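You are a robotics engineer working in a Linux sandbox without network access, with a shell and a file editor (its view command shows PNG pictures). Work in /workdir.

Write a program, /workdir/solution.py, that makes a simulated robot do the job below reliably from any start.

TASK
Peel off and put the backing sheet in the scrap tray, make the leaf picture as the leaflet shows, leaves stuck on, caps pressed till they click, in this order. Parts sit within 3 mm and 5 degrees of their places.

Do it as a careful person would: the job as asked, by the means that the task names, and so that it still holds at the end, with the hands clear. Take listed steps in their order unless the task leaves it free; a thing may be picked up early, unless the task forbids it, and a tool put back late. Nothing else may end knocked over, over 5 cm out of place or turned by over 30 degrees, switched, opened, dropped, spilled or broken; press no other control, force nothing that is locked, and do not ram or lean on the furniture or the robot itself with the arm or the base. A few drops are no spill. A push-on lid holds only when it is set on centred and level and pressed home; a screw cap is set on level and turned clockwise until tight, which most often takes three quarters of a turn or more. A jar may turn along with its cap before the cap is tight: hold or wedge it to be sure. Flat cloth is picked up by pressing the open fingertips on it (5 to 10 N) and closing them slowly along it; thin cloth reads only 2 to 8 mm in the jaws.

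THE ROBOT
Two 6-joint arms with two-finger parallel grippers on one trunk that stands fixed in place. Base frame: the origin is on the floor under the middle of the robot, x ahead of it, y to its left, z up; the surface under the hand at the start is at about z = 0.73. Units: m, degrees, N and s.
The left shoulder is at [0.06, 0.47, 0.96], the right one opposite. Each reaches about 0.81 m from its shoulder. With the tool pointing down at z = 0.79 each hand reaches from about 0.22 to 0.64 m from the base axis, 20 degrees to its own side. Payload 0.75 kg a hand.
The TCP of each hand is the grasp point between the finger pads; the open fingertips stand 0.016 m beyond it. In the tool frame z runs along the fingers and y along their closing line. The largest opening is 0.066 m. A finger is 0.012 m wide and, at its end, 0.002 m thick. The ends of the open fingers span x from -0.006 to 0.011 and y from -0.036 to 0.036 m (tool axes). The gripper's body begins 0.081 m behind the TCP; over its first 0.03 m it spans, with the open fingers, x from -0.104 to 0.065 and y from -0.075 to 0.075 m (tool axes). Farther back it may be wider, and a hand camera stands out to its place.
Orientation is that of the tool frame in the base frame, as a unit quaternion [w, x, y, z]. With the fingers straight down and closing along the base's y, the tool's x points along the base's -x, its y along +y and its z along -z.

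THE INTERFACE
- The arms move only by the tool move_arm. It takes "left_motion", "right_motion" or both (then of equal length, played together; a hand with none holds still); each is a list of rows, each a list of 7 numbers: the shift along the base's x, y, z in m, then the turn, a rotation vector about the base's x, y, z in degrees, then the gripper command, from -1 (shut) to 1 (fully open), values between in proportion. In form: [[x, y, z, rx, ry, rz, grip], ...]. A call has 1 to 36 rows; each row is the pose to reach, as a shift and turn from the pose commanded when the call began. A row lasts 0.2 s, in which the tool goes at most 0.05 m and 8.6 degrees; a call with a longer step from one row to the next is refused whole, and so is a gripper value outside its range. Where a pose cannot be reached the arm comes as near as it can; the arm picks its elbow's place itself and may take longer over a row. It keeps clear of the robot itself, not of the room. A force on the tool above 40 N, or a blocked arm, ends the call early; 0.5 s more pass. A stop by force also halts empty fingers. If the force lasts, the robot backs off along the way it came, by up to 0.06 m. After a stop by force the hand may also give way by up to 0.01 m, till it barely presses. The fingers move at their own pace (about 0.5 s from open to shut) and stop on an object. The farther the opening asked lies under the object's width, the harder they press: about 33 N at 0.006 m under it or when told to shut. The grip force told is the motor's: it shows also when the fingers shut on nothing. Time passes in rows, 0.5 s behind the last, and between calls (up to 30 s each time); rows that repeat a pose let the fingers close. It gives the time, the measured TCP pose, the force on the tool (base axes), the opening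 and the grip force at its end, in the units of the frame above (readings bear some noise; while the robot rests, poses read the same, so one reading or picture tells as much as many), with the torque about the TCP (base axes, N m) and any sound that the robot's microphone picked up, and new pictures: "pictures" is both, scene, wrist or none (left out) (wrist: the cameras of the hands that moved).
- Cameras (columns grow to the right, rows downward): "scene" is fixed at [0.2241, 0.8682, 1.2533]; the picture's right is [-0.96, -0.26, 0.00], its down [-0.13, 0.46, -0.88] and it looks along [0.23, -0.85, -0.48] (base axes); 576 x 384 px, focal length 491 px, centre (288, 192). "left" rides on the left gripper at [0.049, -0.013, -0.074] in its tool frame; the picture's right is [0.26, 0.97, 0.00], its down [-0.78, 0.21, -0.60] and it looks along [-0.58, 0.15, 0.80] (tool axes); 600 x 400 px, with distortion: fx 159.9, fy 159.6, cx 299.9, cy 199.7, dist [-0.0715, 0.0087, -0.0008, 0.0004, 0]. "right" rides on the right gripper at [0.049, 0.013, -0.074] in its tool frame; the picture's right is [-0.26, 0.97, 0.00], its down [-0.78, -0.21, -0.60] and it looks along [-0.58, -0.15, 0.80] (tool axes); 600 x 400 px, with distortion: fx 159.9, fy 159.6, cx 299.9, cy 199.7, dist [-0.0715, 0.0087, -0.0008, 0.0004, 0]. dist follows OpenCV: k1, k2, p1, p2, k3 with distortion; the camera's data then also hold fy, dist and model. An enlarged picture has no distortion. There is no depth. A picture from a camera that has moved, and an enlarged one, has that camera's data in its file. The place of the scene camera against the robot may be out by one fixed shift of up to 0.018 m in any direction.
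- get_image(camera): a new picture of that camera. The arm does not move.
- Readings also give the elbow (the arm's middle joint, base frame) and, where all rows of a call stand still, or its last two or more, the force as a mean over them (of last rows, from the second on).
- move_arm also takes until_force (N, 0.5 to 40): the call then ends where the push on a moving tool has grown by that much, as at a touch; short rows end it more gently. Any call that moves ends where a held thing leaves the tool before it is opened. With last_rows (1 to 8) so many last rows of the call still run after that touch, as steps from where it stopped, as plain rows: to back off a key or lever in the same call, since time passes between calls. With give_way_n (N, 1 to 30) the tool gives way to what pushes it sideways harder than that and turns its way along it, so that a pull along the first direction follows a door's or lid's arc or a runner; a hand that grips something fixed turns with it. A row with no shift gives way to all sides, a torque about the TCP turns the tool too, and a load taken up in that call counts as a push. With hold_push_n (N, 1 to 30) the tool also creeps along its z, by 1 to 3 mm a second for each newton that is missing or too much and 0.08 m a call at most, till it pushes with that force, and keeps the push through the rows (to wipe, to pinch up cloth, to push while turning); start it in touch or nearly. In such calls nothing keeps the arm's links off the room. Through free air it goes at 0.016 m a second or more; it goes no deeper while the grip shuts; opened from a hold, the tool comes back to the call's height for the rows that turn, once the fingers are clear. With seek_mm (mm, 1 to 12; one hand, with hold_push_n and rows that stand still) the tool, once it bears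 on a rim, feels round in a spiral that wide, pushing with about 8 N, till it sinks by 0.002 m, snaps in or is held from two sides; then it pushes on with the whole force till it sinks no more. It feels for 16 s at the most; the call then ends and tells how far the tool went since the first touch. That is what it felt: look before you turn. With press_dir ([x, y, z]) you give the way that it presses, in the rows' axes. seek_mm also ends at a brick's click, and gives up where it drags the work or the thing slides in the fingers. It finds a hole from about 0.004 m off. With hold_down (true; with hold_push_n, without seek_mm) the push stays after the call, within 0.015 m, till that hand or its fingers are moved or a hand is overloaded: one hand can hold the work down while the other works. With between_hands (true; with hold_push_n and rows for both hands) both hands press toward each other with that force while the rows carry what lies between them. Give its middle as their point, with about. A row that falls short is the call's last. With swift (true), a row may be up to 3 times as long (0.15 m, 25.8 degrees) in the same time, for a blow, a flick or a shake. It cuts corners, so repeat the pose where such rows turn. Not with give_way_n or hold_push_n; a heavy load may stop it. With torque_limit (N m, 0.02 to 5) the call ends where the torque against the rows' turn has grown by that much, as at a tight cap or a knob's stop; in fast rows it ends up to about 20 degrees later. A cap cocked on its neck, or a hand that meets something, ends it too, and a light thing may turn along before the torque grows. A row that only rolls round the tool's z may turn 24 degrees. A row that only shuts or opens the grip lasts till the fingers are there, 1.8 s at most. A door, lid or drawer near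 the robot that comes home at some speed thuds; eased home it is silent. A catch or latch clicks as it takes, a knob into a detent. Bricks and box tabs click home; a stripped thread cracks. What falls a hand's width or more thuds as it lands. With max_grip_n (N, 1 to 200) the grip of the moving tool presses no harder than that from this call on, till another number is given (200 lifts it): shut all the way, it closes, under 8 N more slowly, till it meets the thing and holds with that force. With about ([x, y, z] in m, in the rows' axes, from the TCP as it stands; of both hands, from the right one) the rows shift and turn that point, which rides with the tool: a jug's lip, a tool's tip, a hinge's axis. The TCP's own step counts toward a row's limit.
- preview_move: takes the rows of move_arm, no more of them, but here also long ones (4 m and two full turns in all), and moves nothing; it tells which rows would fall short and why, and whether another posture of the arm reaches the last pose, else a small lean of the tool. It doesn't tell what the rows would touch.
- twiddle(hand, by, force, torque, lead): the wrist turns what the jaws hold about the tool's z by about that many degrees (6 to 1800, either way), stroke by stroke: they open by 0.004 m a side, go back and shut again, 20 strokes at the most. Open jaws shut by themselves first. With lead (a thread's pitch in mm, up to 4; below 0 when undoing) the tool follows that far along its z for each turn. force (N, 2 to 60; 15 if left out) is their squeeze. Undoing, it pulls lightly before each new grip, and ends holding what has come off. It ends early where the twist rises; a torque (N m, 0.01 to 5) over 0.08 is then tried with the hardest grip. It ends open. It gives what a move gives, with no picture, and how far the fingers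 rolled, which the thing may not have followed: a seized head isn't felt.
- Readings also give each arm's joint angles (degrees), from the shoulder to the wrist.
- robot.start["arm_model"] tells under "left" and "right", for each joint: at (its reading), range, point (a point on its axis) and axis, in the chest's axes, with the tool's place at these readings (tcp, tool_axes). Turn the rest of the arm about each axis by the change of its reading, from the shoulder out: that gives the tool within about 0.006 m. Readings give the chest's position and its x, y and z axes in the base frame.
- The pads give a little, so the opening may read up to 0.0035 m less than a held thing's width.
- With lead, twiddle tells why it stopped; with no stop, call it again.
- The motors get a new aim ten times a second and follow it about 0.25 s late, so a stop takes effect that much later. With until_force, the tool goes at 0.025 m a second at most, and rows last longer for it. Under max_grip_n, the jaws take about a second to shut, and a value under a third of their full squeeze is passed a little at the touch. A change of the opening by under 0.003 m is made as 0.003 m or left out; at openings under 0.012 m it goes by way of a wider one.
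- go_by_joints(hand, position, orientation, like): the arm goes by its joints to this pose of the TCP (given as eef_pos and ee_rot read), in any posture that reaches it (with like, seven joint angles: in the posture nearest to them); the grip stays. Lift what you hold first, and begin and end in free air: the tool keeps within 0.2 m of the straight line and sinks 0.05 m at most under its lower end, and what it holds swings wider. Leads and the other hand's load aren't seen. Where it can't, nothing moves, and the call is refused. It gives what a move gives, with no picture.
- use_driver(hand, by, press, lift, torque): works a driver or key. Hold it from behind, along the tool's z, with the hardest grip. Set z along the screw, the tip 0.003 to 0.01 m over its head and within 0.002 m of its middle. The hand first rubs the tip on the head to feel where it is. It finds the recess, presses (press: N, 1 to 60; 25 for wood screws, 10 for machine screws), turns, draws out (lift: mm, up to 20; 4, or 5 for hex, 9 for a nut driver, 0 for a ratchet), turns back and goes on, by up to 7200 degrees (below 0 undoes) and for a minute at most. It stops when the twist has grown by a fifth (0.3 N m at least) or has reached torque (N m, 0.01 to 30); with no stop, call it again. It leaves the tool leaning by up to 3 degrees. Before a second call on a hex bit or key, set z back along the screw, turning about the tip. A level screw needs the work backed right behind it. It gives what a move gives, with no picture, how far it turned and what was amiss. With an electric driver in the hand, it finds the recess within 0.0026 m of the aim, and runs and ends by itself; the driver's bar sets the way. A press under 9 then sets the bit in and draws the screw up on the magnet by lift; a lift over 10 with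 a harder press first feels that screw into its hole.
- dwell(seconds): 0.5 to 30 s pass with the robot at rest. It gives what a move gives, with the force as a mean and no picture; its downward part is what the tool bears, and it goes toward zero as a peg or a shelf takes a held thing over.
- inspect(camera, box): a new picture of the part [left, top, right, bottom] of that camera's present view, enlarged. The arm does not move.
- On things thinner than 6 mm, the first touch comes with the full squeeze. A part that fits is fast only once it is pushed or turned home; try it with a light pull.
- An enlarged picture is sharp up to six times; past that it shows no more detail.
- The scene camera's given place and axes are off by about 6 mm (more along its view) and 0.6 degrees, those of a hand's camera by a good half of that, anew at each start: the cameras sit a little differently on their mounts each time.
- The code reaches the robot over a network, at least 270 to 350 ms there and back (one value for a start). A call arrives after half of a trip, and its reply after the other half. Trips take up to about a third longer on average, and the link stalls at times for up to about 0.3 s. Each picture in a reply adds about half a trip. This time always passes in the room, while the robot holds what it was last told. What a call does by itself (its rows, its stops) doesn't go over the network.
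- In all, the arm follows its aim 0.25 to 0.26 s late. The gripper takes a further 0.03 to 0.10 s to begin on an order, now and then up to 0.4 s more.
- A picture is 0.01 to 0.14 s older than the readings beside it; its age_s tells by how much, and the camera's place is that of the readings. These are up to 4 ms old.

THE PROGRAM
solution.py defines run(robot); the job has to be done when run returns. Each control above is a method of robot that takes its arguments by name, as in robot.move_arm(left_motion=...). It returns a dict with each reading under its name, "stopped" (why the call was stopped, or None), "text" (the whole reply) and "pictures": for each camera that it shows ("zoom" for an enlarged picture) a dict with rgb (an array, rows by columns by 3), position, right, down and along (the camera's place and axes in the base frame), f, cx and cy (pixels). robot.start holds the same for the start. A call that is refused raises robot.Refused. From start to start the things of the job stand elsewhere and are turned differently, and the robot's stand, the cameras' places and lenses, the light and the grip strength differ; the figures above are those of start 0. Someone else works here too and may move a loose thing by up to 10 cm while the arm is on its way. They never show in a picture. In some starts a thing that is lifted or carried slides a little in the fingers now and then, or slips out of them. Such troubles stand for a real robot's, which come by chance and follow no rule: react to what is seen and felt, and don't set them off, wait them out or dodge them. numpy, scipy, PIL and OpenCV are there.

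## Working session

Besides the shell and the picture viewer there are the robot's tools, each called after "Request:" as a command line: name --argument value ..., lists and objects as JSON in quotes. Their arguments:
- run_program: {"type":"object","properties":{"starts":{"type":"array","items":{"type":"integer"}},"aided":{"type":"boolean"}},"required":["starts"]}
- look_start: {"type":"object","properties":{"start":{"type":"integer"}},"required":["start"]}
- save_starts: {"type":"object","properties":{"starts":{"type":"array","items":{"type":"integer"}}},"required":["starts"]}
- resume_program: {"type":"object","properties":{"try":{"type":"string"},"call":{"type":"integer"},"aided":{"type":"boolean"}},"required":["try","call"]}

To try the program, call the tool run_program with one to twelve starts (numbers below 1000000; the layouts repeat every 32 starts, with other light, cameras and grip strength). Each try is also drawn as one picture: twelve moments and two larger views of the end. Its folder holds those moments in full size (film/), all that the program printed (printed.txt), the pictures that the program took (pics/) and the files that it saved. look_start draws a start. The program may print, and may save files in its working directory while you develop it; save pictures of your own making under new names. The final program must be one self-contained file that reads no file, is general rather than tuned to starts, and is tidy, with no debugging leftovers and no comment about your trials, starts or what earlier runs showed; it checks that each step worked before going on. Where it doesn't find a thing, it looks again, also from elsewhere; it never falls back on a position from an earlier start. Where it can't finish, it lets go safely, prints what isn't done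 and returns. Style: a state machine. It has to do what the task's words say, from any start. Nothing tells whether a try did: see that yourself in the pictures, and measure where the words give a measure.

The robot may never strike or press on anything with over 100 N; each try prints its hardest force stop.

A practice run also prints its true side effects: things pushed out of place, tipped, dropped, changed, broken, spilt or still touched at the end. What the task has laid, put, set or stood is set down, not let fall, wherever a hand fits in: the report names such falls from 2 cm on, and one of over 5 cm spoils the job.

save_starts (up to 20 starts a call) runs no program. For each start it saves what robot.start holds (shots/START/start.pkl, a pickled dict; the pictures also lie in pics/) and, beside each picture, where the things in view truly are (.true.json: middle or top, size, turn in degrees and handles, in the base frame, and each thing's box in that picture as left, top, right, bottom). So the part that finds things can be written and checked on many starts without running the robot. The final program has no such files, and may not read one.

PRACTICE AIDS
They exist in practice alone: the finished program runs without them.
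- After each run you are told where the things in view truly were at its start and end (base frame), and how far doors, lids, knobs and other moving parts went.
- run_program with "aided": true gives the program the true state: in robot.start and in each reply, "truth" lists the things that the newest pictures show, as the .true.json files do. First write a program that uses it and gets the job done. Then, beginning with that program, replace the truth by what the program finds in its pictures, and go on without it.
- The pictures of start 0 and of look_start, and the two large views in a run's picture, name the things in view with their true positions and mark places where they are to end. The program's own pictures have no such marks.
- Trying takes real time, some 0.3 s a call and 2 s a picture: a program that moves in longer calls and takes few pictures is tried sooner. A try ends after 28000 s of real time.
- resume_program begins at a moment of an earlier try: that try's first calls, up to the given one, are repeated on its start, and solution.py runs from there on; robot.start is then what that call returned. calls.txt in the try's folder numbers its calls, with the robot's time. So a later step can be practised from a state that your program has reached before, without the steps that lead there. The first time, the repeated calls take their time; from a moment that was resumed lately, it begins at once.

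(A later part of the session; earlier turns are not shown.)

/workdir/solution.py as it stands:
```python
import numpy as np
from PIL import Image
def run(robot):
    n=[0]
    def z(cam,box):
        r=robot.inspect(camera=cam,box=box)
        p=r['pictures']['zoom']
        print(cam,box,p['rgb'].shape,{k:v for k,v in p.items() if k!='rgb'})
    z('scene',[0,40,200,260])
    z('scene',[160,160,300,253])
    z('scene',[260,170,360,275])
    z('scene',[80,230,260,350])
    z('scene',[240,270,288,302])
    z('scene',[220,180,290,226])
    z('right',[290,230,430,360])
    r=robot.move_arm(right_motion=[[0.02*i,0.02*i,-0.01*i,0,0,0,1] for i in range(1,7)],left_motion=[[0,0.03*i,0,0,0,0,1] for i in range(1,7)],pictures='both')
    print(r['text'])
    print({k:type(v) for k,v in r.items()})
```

Request:
run_program --starts '[0]'

```text
start 0: the program ran to its end; ended at 6 s after 8 calls; force stops 0; side effects: none; picture: runs/004_start0/film.png
truly, at the start (base frame, m): backing sheet middle [0.56, 0.072, 0.761], turned -90.0 degrees; scrap tray top [0.56, -0.173, 0.743], turned -90.0 degrees; inked leaf middle [0.39, 0.117, 0.75], turned -102.0 degrees; inked leaf middle [0.39, 0.207, 0.75], turned -75.0 degrees; inked leaf middle [0.39, -0.063, 0.75], turned -82.0 degrees; inked leaf middle [0.39, 0.027, 0.75], turned -110.0 degrees; window frame middle [0.56, 0.322, 0.743], turned -88.0 degrees; corner cap middle [0.423, 0.286, 0.745], turned -113.0 degrees; corner cap middle [0.312, 0.375, 0.736], turned 9.0 degrees; corner cap middle [0.39, -0.188, 0.745], turned -23.0 degrees; corner cap middle [0.334, -0.277, 0.745], turned 160.0 degrees; picture work board middle [0.5, 0.072, 0.738], turned -90.0 degrees; foil panel middle [0.56,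 0.072, 0.751], turned -90.0 degrees; scrap tray middle [0.56, -0.173, 0.749], turned -90.0 degrees
truly, at the end (base frame, m): backing sheet middle [0.56, 0.072, 0.761], turned -90.0 degrees; scrap tray top [0.56, -0.173, 0.743], turned -90.0 degrees; inked leaf middle [0.39, 0.117, 0.75], turned -102.0 degrees; inked leaf middle [0.39, 0.207, 0.75], turned -75.0 degrees; inked leaf middle [0.39, -0.063, 0.75], turned -82.0 degrees; inked leaf middle [0.39, 0.027, 0.75], turned -110.0 degrees; window frame middle [0.56, 0.322, 0.743], turned -88.0 degrees; corner cap middle [0.423, 0.286, 0.745], turned -113.0 degrees; corner cap middle [0.312, 0.375, 0.736], turned 9.0 degrees; corner cap middle [0.39, -0.188, 0.745], turned -23.0 degrees; corner cap middle [0.334, -0.277, 0.745], turned 160.0 degrees; picture work board middle [0.5, 0.072, 0.738], turned -90.0 degrees; foil panel middle [0.56, 0.072, 0.751], turned -90.0 degrees; scrap tray middle [0.56, -0.173, 0.749], turned -90.0 degrees; leaf pane middle [0.496, 0.558, 0.739], turned 0.0 degrees; leaf pane middle [0.602, 0.546, 0.739], turned 144.0 degrees
': 576.0, 'cy': -936.0, 'age_s': 0.113}
scene [220, 180, 290, 226] (384, 576, 3) {'position': array([0.2241, 0.8682, 1.2533]), 'right': array([-0.9644, -0.2646,  0.    ]), 'down': array([-0.1257,  0.4581, -0.8799]), 'along': array([ 0.2328, -0.8486, -0.4751]), 'f': 4039.1, 'cx': 559.5, 'cy': 101.5, 'age_s': 0.131}
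right [290, 230, 430, 360] (396, 600, 3) {'position': array([ 0.2944, -0.0698,  1.0862]), 'right': array([ 0.2524,  0.9675, -0.0134]), 'down': array([ 0.7808, -0.1955,  0.5934]), 'along': array([ 0.5716, -0.1603, -0.8048]), 'f': 418.6, 'cx': 122.0, 'cy': -79.7, 'age_s': 0.12}
time_s: 5.2
left_eef_pos: [0.3737, 0.3083, 1.0132]
left_ee_rot: [-0.009, 0.0, 1.0, 0.003]
left_contact_force: [8.9, -5.2, 2.3]
left_ft_torque: [0.21, 0.22, -0.02]
left_finger_gap: 0.066
left_grasp_force: 0.0
left_joint angles: [27.2, 0.2, 0.0, 98.7, 0.1, 82.3, 27.1]
left_elbow: [0.1142, 0.4421, 1.26]
right_eef_pos: [0.4, -0.0234, 0.9829]
right_ee_rot: [-0.003, -0.002, 1.0, -0.004]
right_contact_force: [-2.1, -1.6, 0.7]
right_ft_torque: [-0.01, -0.1, -0.08]
right_finger_gap: 0.066
right_grasp_force: 0.0
right_joint angles: [52.7, 55.7, 0.0, 14.2, 0.0, 110.6, 52.4]
right_elbow: [0.23, -0.2458, 1.08]
right hand out of reach, approached as far as the arm can: row 4 (row 4: the arm is stretched; short by 0.031 m and 0.0 degrees)
left joints allow a turn about the tool's z of: [200.0, -140.0]
right joints allow a turn about the tool's z of: [120.0, -220.0]
chest position: [0.0001, 0.0001, 0.96]
chest axes: [[1.0, 0.0, 0.0], [0.0, 1.0, 0.0], [0.0, 0.0, 1.0]]
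{'stopped': <class 'NoneType'>, 'text': <class 'str'>, 'time_s': <class 'float'>, 'left_eef_pos': <class 'list'>, 'left_ee_rot': <class 'list'>, 'left_contact_force': <class 'list'>, 'left_ft_torque': <class 'list'>, 'left_finger_gap': <class 'float'>, 'left_grasp_force': <class 'float'>, 'left_joint angles': <class 'list'>, 'left_elbow': <class 'list'>, 'right_eef_pos': <class 'list'>, 'right_ee_rot': <class 'list'>, 'right_contact_force': <class 'list'>, 'right_ft_torque': <class 'list'>, 'right_finger_gap': <class 'float'>, 'right_grasp_force': <class 'float'>, 'right_joint angles': <class 'list'>, 'right_elbow': <class 'list'>, 'right hand out of reach, approached as far as the arm can': <class 'str'>, "left joints allow a turn about the tool's z of": <class 'list'>, "right joints allow a turn about the tool's z of": <class 'list'>, 'chest position': <class 'list'>, 'chest axes': <class 'list'>, 'pictures': <class 'dict'>}
```

```bash
cd /workdir; ls -R runs/004_start0; cat runs/004_start0/calls.txt; cat > mont.py <<'E'
import sys
from PIL import Image
def mont(files,out,cols=2,scale=1.0):
    ims=[Image.open(f).convert('RGB') for f in files]
    ims=[i.resize((int(i.width*scale),int(i.height*scale)),Image.LANCZOS) for i in ims]
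    w=max(i.width for i in ims);h=max(i.height for i in ims)
    rows=(len(ims)+cols-1)//cols
    M=Image.new('RGB',(w*cols,h*rows))
    for k,i in enumerate(ims): M.paste(i,((k%cols)*w,(k//cols)*h))
    M.save(out)
if __name__=='__main__':
    mont(sys.argv[4:],sys.argv[1],int(sys.argv[2]),float(sys.argv[3]))
E
python3 mont.py /tmp/m.png 3 1 runs/004_start0/pics/*zoom*.png
```

```text
runs/004_start0:
calls.txt
film
film.png
pics
printed.txt
solution.py

runs/004_start0/film:
00_0s.png
01_0s.png
02_0s.png
03_5s.png
04_5s.png
05_5s.png
06_5s.png
07_5s.png
08_5s.png
09_6s.png
10_6s.png
11_6s.png

runs/004_start0/pics:
000_left.json
000_left.png
000_right.json
000_right.png
000_scene.json
000_scene.png
001_zoom.json
001_zoom.png
002_zoom.json
002_zoom.png
003_zoom.json
003_zoom.png
004_zoom.json
004_zoom.png
005_zoom.json
005_zoom.png
006_zoom.json
006_zoom.png
007_zoom.json
007_zoom.png
008_left.json
008_left.png
008_right.json
008_right.png
008_scene.json
008_scene.png
1 0.2 s inspect
2 0.8 s inspect
3 1.2 s inspect
4 1.8 s inspect
5 2.3 s inspect
6 2.8 s inspect
7 3.3 s inspect
8 5.2 s move_arm
```

View /tmp/m.png

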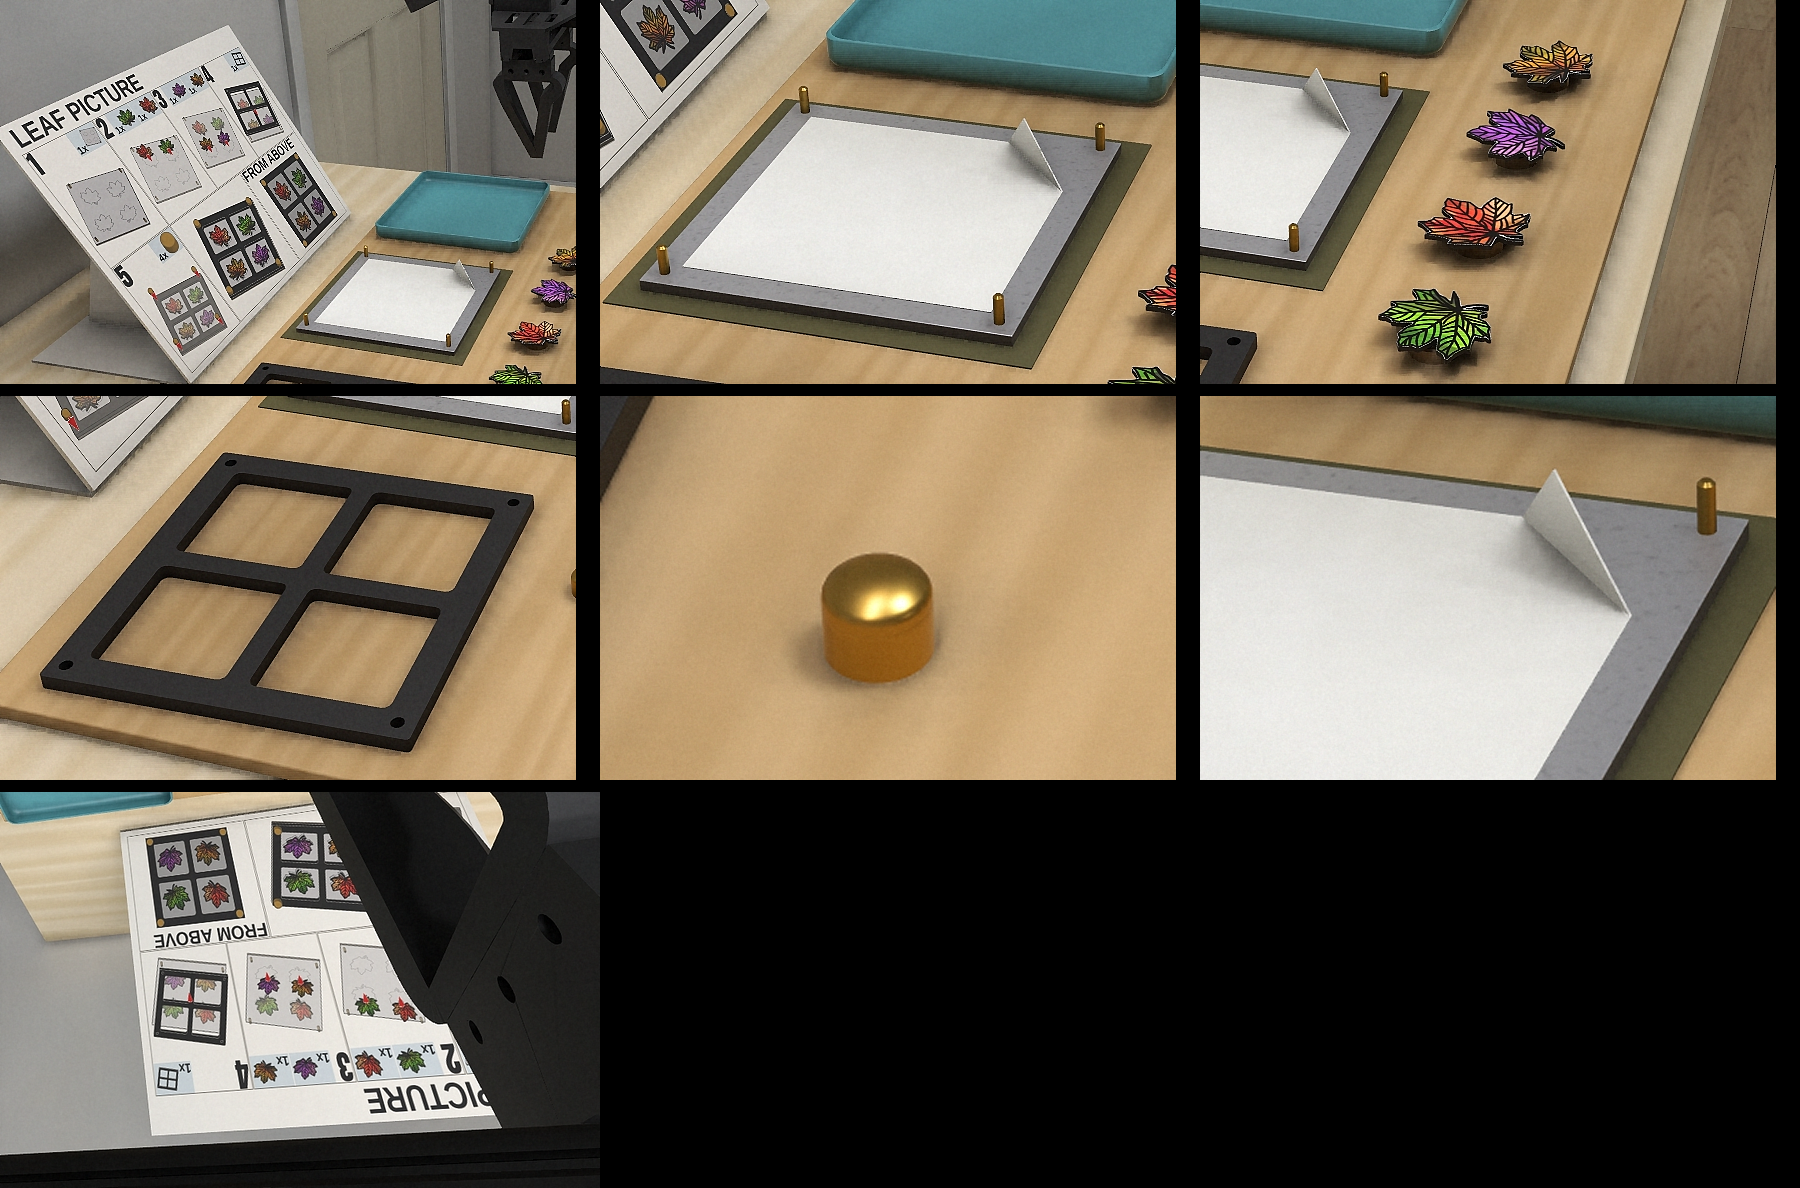

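```bash
cd /workdir; python3 - <<'E'
import pickle
from PIL import Image, ImageDraw
for part in range(2):
    M=Image.new('RGB',(4*480,4*320))
    for k in range(16):
        s=part*16+k
        d=pickle.load(open(f'shots/{s}/start.pkl','rb'))
        im=Image.fromarray(d['pictures']['scene']['rgb']).resize((480,320),Image.LANCZOS)
        ImageDraw.Draw(im).text((5,5),str(s),fill=(255,255,0))
        M.paste(im,((k%4)*480,(k//4)*320))
    M.save(f'/tmp/sc{part}.png')
E
```

```text
(no output)
```

View /tmp/sc0.png

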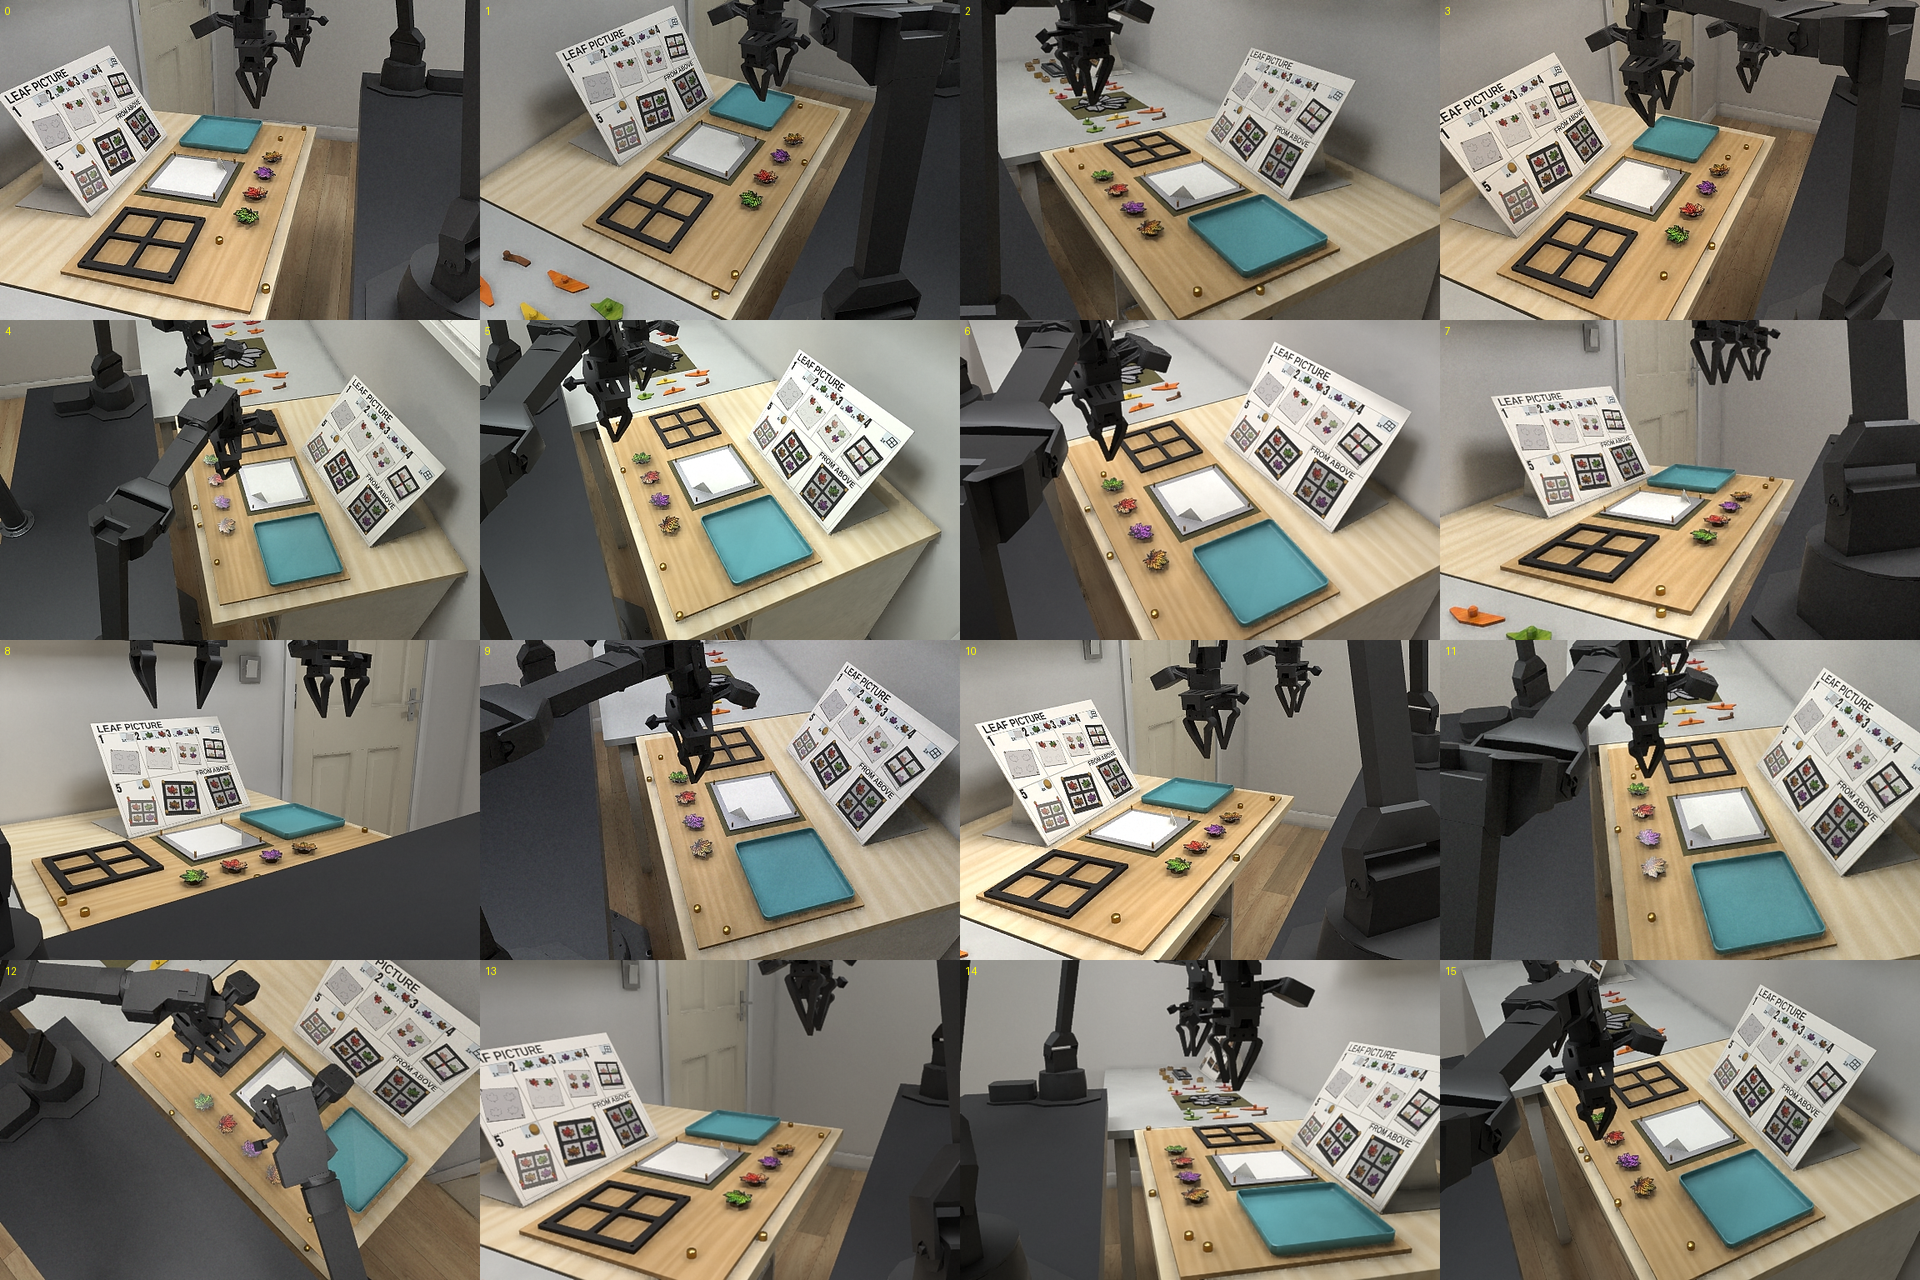

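View /tmp/sc1.png

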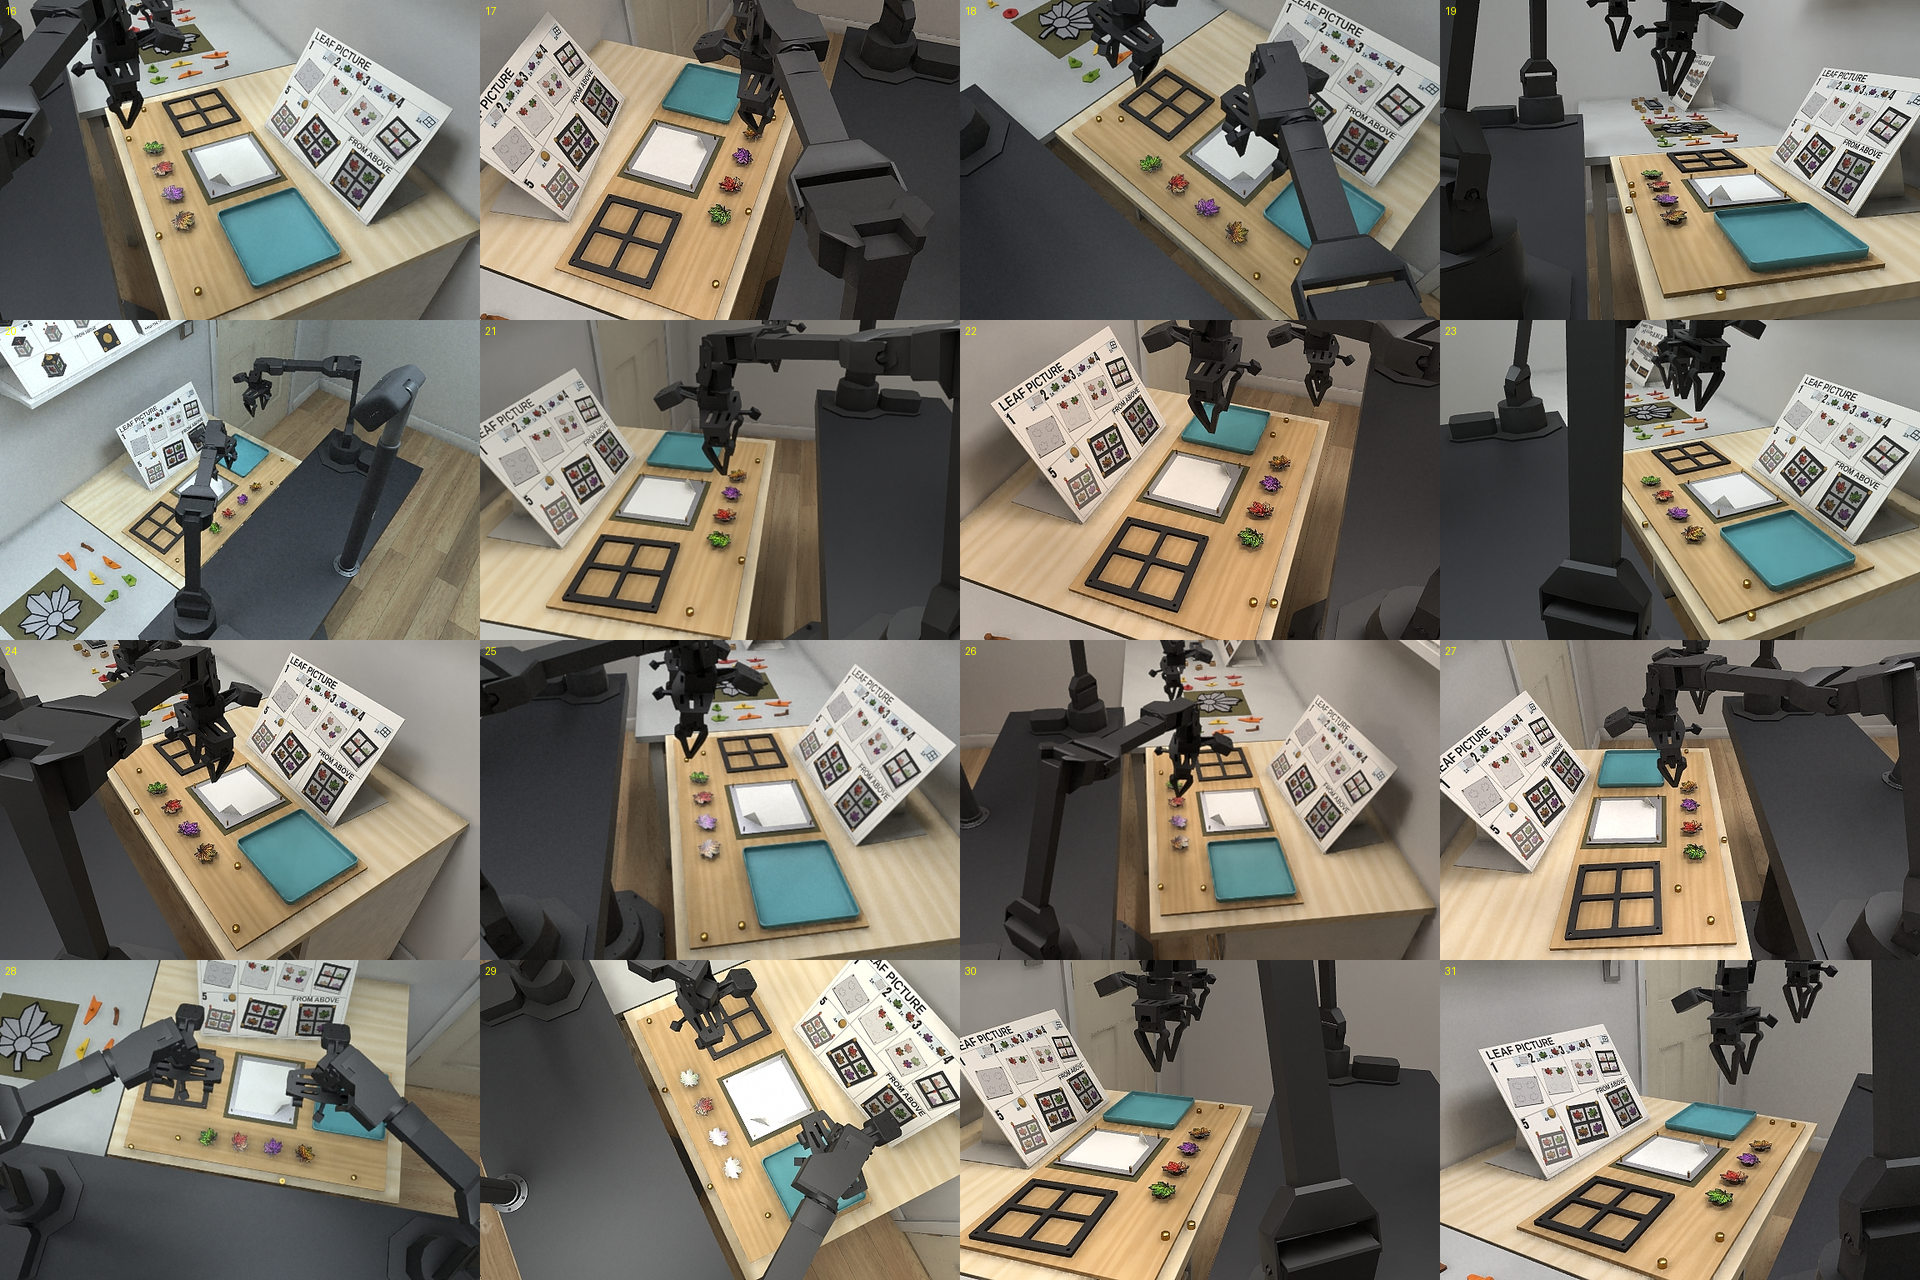

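```bash
cd /workdir; cat > dev.py <<'E'
import numpy as np, pickle, os
from scipy.spatial.transform import Rotation as Rot
SH={'left':np.array([0.06,0.47,0.96]),'right':np.array([0.06,-0.47,0.96])}
def q2R(q): return Rot.from_quat([q[1],q[2],q[3],q[0]]).as_matrix()
def R2q(R):
    x,y,z,w=Rot.from_matrix(R).as_quat(); return [float(w),float(x),float(y),float(z)]
DOWN=np.diag([-1.,1,-1])
def ori(head,tilt,roll=0):
    """fingers lean by tilt toward heading; roll about vertical relative to heading"""
    return (Rot.from_euler('z',head,degrees=True)*Rot.from_euler('y',-tilt,degrees=True)*Rot.from_euler('z',roll,degrees=True)).as_matrix()@DOWN
def radial(h,p): return np.degrees(np.arctan2(p[1]-SH[h][1],p[0]-SH[h][0]))
def reach(h,p,R): return np.linalg.norm(np.array(p)-0.2*R[:,2]-SH[h])
class D:
    def __init__(s,robot,cmd=None):
        s.r=robot; s.last=robot.start; s.log=[]
        s.cmd={h:(np.array(s.last[h+'_eef_pos']),q2R(s.last[h+'_ee_rot'])) for h in SH}
        s.g={h:(1 if s.last[h+'_finger_gap']>0.06 else -1) for h in SH}
    def pose(s,h): return np.array(s.last[h+'_eef_pos']),q2R(s.last[h+'_ee_rot'])
    def rep(s,h,tag=''):
        p,R=s.pose(h); r=s.last
        extra=[l for l in r['text'].split('\n') if not l.startswith(('left_','right_','chest','time_s','left joints','right joints'))]
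        print(tag,h,'t',r['time_s'],'pos',np.round(p,4),'err',np.round((p-s.cmd[h][0])*1000,1),'rerr',np.round(Rot.from_matrix(R@s.cmd[h][1].T).as_rotvec(degrees=True),1),'F',r[h+'_contact_force'],'gap',r[h+'_finger_gap'],r[h+'_grasp_force'],'q',r[h+'_joint angles'],r['stopped'] or '',extra or '')
    def go(s,h,p,R,grip=None,v=0.04,w=7,hold=0,tag='',**kw):
        p=np.array(p,float); p0,R0=s.cmd[h]
        if grip is not None: s.g[h]=grip
        d=p-p0; rv=Rot.from_matrix(R@R0.T).as_rotvec(degrees=True)
        n=max(1,int(np.ceil(max(np.linalg.norm(d)/v,np.linalg.norm(rv)/w))))
        rows=[list(map(float,np.r_[d*k/n,rv*k/n,s.g[h]])) for k in range(1,n+1)]
        rows+= [rows[-1]]*hold
        s.last=s.r.move_arm(**{h+'_motion':rows},**kw); s.cmd[h]=(p,R); s.rep(h,tag); s.keep(tag,s.last); return s.last
    def joints(s,h,p,R,tag='',**kw):
        s.last=s.r.go_by_joints(hand=h,position=list(map(float,p)),orientation=R2q(R),**kw); s.cmd[h]=(np.array(p,float),R); s.rep(h,tag)
    def keep(s,tag,r):
        if r.get('pictures'):
            s.log.append((tag,r,dict(s.last)))
    def pic(s,cam,tag=''):
        r=s.r.get_image(camera=cam); s.keep(tag,r); return r['pictures'][cam]
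    def zoom(s,cam,box,tag=''):
        r=s.r.inspect(camera=cam,box=[int(b) for b in box]); s.keep(tag,r); return r['pictures']['zoom']
    def zoomat(s,cam,P,size,tag='',view=None):
        if cam=='scene': c=s.r.start['pictures']['scene'] if view is None else view; W,H=576,384
        else:
            p,R=s.pose(cam); sg=1 if cam=='left' else -1
            al=np.array([-0.579,0.15*sg,0.80]); al/=np.linalg.norm(al)
            ri=np.array([0.257*sg,0.966,0]); ri-=al*(ri@al); ri/=np.linalg.norm(ri)
            c=dict(position=p+R@np.array([0.049,-0.013*sg,-0.074]),right=R@ri,along=R@al,down=R@np.cross(al,ri),f=159.9,cx=300,cy=200); W,H=600,400
        d=np.array(P)-c['position']; z=d@c['along']; x=d@c['right']/z; y=d@c['down']/z
        if cam!='scene':
            r2=x*x+y*y; k=1-0.0715*r2+0.0087*r2*r2; x*=k;y*=k
        u=c['cx']+c['f']*x; v=c['cy']+c['f']*y; hh=min(max(size/2*c['f']/z,H/12),H/2); hw=hh*1.5
        u=np.clip(u,hw,W-hw); v=np.clip(v,hh,H-hh)
        return s.zoom(cam,[u-hw,v-hh,u+hw,v+hh],tag)
    def save(s,name='log.pkl'):
        pickle.dump(s.log,open(name,'wb'))
E
cat > exp.py <<'E'
def run(robot):
    d=D(robot); P=np.array([0.51,0.022,0.746])
    p=[0.25,-0.35,0.95]; d.go('right',p,ori(radial('right',p),0))
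    p=[0.36,0.11,0.90]; d.go('left',p,ori(0,0),pictures='wrist',tag='a')
    p=[0.47,0.022,0.88]; d.go('left',p,ori(-45,25,45),pictures='wrist',tag='b')
    d.zoomat('left',P,0.26,'panel')
    p=[0.53,0.10,0.92]; d.go('left',p,ori(-30,45,30),pictures='wrist',tag='c')
    d.zoomat('left',[0.77,0.0,0.863],0.3,'leaflet')
    p=[0.49,0.272,0.86]; d.go('left',p,ori(0,0),pictures='wrist',tag='d')
    d.zoomat('left',[0.51,0.272,0.747],0.26,'frame')
    for k,y in enumerate([0.157,0.067,-0.023]):
        p=[0.345,y,0.80]; d.go('left',np.array(p)+[0,0,0.05],ori(0,0)); d.go('left',p,ori(0,0),pictures='wrist' if k==0 else 'none',tag='leaf')
        d.zoomat('left',[0.34,y,0.753],0.08,'leaf%d'%k)
    p=[0.25,0.35,0.95]; d.go('left',p,ori(radial('left',p),0))
    p=[0.345,-0.113,0.80]; d.go('right',np.array(p)+[0,0,0.05],ori(0,0));  d.go('right',p,ori(0,0),pictures='wrist',tag='leaf')
    d.zoomat('right',[0.34,-0.113,0.753],0.08,'leaf3')
    d.zoom('right',[200,100,440,260],'fingers')
    d.go('right',p,ori(0,0),grip=-1,hold=3,pictures='wrist',tag='shut')
    d.zoom('right',[200,100,440,260],'fingers')
    d.save()
E
cat dev.py exp.py > solution.py
```

```text
(no output)
```

Request:
run_program --starts '[1]'

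```text
start 1: the program ran to its end; ended at 33 s after 24 calls; force stops 0; side effects: none; picture: runs/005_start1/film.png
truly, at the start (base frame, m): backing sheet middle [0.51, 0.022, 0.761], turned -90.0 degrees; scrap tray top [0.51, -0.223, 0.743], turned -90.0 degrees; inked leaf middle [0.34, 0.067, 0.75], turned -102.0 degrees; inked leaf middle [0.34, 0.157, 0.75], turned -75.0 degrees; inked leaf middle [0.34, -0.113, 0.75], turned -82.0 degrees; inked leaf middle [0.34, -0.023, 0.75], turned -110.0 degrees; window frame middle [0.51, 0.272, 0.743], turned -88.0 degrees; corner cap middle [0.296, 0.395, 0.736], turned 39.0 degrees; corner cap middle [0.282, 0.346, 0.745], turned 40.0 degrees; corner cap middle [0.282, -0.037, 0.745], turned -29.0 degrees; corner cap middle [0.386, -0.296, 0.745], turned 148.0 degrees; picture work board middle [0.45, 0.022, 0.738], turned -90.0 degrees; foil panel middle [0.51, 0.022, 0.751], turned -90.0 degrees; scrap tray middle [0.51, -0.223, 0.749], turned -90.0 degrees
truly, at the end (base frame, m): backing sheet middle [0.51, 0.022, 0.761], turned -90.0 degrees; inked leaf middle [0.34, 0.067, 0.75], turned -102.0 degrees; inked leaf middle [0.34, 0.157, 0.75], turned -75.0 degrees; inked leaf middle [0.34, -0.113, 0.75], turned -82.0 degrees; inked leaf middle [0.34, -0.023, 0.75], turned -110.0 degrees; window frame middle [0.51, 0.272, 0.743], turned -88.0 degrees; corner cap middle [0.296, 0.395, 0.736], turned 39.0 degrees; corner cap middle [0.282, 0.346, 0.745], turned 40.0 degrees; corner cap middle [0.282, -0.037, 0.745], turned -29.0 degrees; corner cap middle [0.386, -0.296, 0.745], turned 148.0 degrees; picture work board middle [0.45, 0.022, 0.738], turned -90.0 degrees; scrap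 tray middle [0.51, -0.223, 0.749], turned -90.0 degrees; foil panel middle [0.51, 0.022, 0.751], turned -90.0 degrees; leaf pane middle [0.446, 0.508, 0.739], turned 0.0 degrees; leaf pane middle [0.551, 0.497, 0.739], turned 144.0 degrees; leaf picture leaflet middle [0.759, -0.03, 0.863], turned -96.0 degrees
 right t 2.3 pos [ 0.2492 -0.3499  0.9576] err [-0.8  0.1  7.6] rerr [ 0.4  1.  -0.2] F [6.2, 3.7, 1.7] gap 0.066 0.0 q [31.6, -21.7, 0.0, 131.8, 1.0, 70.5, -0.9]  
a left t 4.1 pos [0.3569 0.1118 0.9004] err [-3.1  1.8  0.4] rerr [ 0.3  0.3 -0.2] F [-7.7, 8.5, 0.5] gap 0.066 0.0 q [50.3, 26.1, 0.0, 84.0, 0.1, 70.5, 50.1]  
b left t 5.9 pos [0.4646 0.025  0.8765] err [-5.4  3.  -3.5] rerr [ 0.5  0.4 -0.2] F [-9.9, 10.9, 0.7] gap 0.066 0.1 q [48.1, 39.0, 0.0, 69.9, -1.7, 46.8, 48.7]  
c left t 8.2 pos [0.5279 0.1018 0.9058] err [ -2.1   1.8 -14.2] rerr [ 0.8  1.4 -0. ] F [11.0, -9.9, -3.6] gap 0.066 0.2 q [40.6, 28.8, 0.0, 89.8, -21.7, 19.9, 58.3]  
d left t 11.1 pos [0.4837 0.2731 0.8602] err [-6.3  1.1  0.2] rerr [-0.3  0.1  0.1] F [-10.3, 5.3, -0.5] gap 0.066 0.0 q [24.8, 29.2, 0.0, 87.2, 0.5, 63.6, 24.6]  
 left t 13.6 pos [0.3422 0.1577 0.8452] err [-2.8  0.7 -4.8] rerr [ 0.5  0.6 -0.3] F [8.6, -9.0, -3.4] gap 0.066 0.1 q [47.8, 23.5, 0.0, 100.2, 0.2, 57.1, 47.4]  
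leaf left t 14.9 pos [0.3451 0.1547 0.807 ] err [ 0.1 -2.3  7. ] rerr [-0.5 -0.3 -0.2] F [2.1, -2.4, 3.4] gap 0.066 0.0 q [47.8, 27.6, 0.0, 102.0, 0.1, 49.8, 47.5]  
 left t 17.0 pos [0.3411 0.0695 0.8495] err [-3.9  2.5 -0.5] rerr [ 0.   0.  -0.2] F [-6.8, 9.3, 0.3] gap 0.066 0.1 q [55.0, 34.0, 0.0, 80.9, 0.0, 65.1, 54.7]  
leaf left t 18.3 pos [0.3436 0.0657 0.8047] err [-1.4 -1.3  4.7] rerr [-0.5 -0.3 -0.2] F [1.1, -2.5, 3.5] gap 0.066 0.0 q [55.0, 38.7, 0.0, 81.9, 0.0, 58.9, 54.7]  
 left t 20.3 pos [ 0.341  -0.0214  0.849 ] err [-4.   1.6 -1. ] rerr [ 0.2  0.  -0.3] F [-9.1, 15.3, 0.1] gap 0.066 0.0 q [60.3, 51.3, 0.0, 48.8, -0.1, 80.1, 59.9]  
leaf left t 21.6 pos [ 0.3419 -0.0226  0.8049] err [-3.1  0.4  4.9] rerr [-0.3 -0.3 -0.3] F [0.9, -2.5, 4.3] gap 0.066 0.1 q [60.3, 54.1, 0.0, 51.9, -0.1, 73.6, 59.9]  
 left t 25.1 pos [0.252  0.3468 0.9544] err [ 2.  -3.2  4.4] rerr [-0.6  0.4  0.2] F [7.1, -4.4, 0.4] gap 0.066 0.1 q [32.0, -21.0, 0.0, 132.0, 0.8, 69.1, -0.5]  
 right t 27.4 pos [ 0.3394 -0.119   0.8519] err [-5.6 -6.   1.9] rerr [0.1 0.3 0.2] F [-7.0, -8.3, 0.1] gap 0.066 0.0 q [51.4, 26.9, 0.0, 92.9, 0.3, 60.3, 51.0]  
leaf right t 28.6 pos [ 0.3433 -0.114   0.8063] err [-1.7 -1.   6.3] rerr [ 0.6 -0.2  0.1] F [1.6, 2.2, 4.5] gap 0.066 0.0 q [51.4, 32.2, 0.0, 93.7, 0.3, 53.5, 51.0]  
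shut right t 31.8 pos [ 0.343  -0.1147  0.8048] err [-2.  -1.7  4.8] rerr [ 0.5 -0.2 -0.1] F [1.6, 0.5, 2.8] gap 0.0 22.7 q [51.4, 32.3, 0.0, 94.0, 0.2, 53.3, 51.3]
```

```bash
cd /workdir; ls runs/005_start1 runs/005_start1/pics | grep -v json | tr '\n' ' '; python3 mont.py /tmp/m.png 3 1 $(ls runs/005_start1/pics/*.png | grep -v 000_)
```

```text
runs/005_start1: calls.txt film film.png log.pkl pics printed.txt solution.py  runs/005_start1/pics: 000_left.png 000_right.png 000_scene.png 002_left.png 003_left.png 005_zoom.png 006_left.png 007_zoom.png 008_left.png 010_zoom.png 012_left.png 013_zoom.png 017_zoom.png 020_zoom.png 024_right.png 025_zoom.png 026_zoom.png 027_right.png 029_zoom.png 
```

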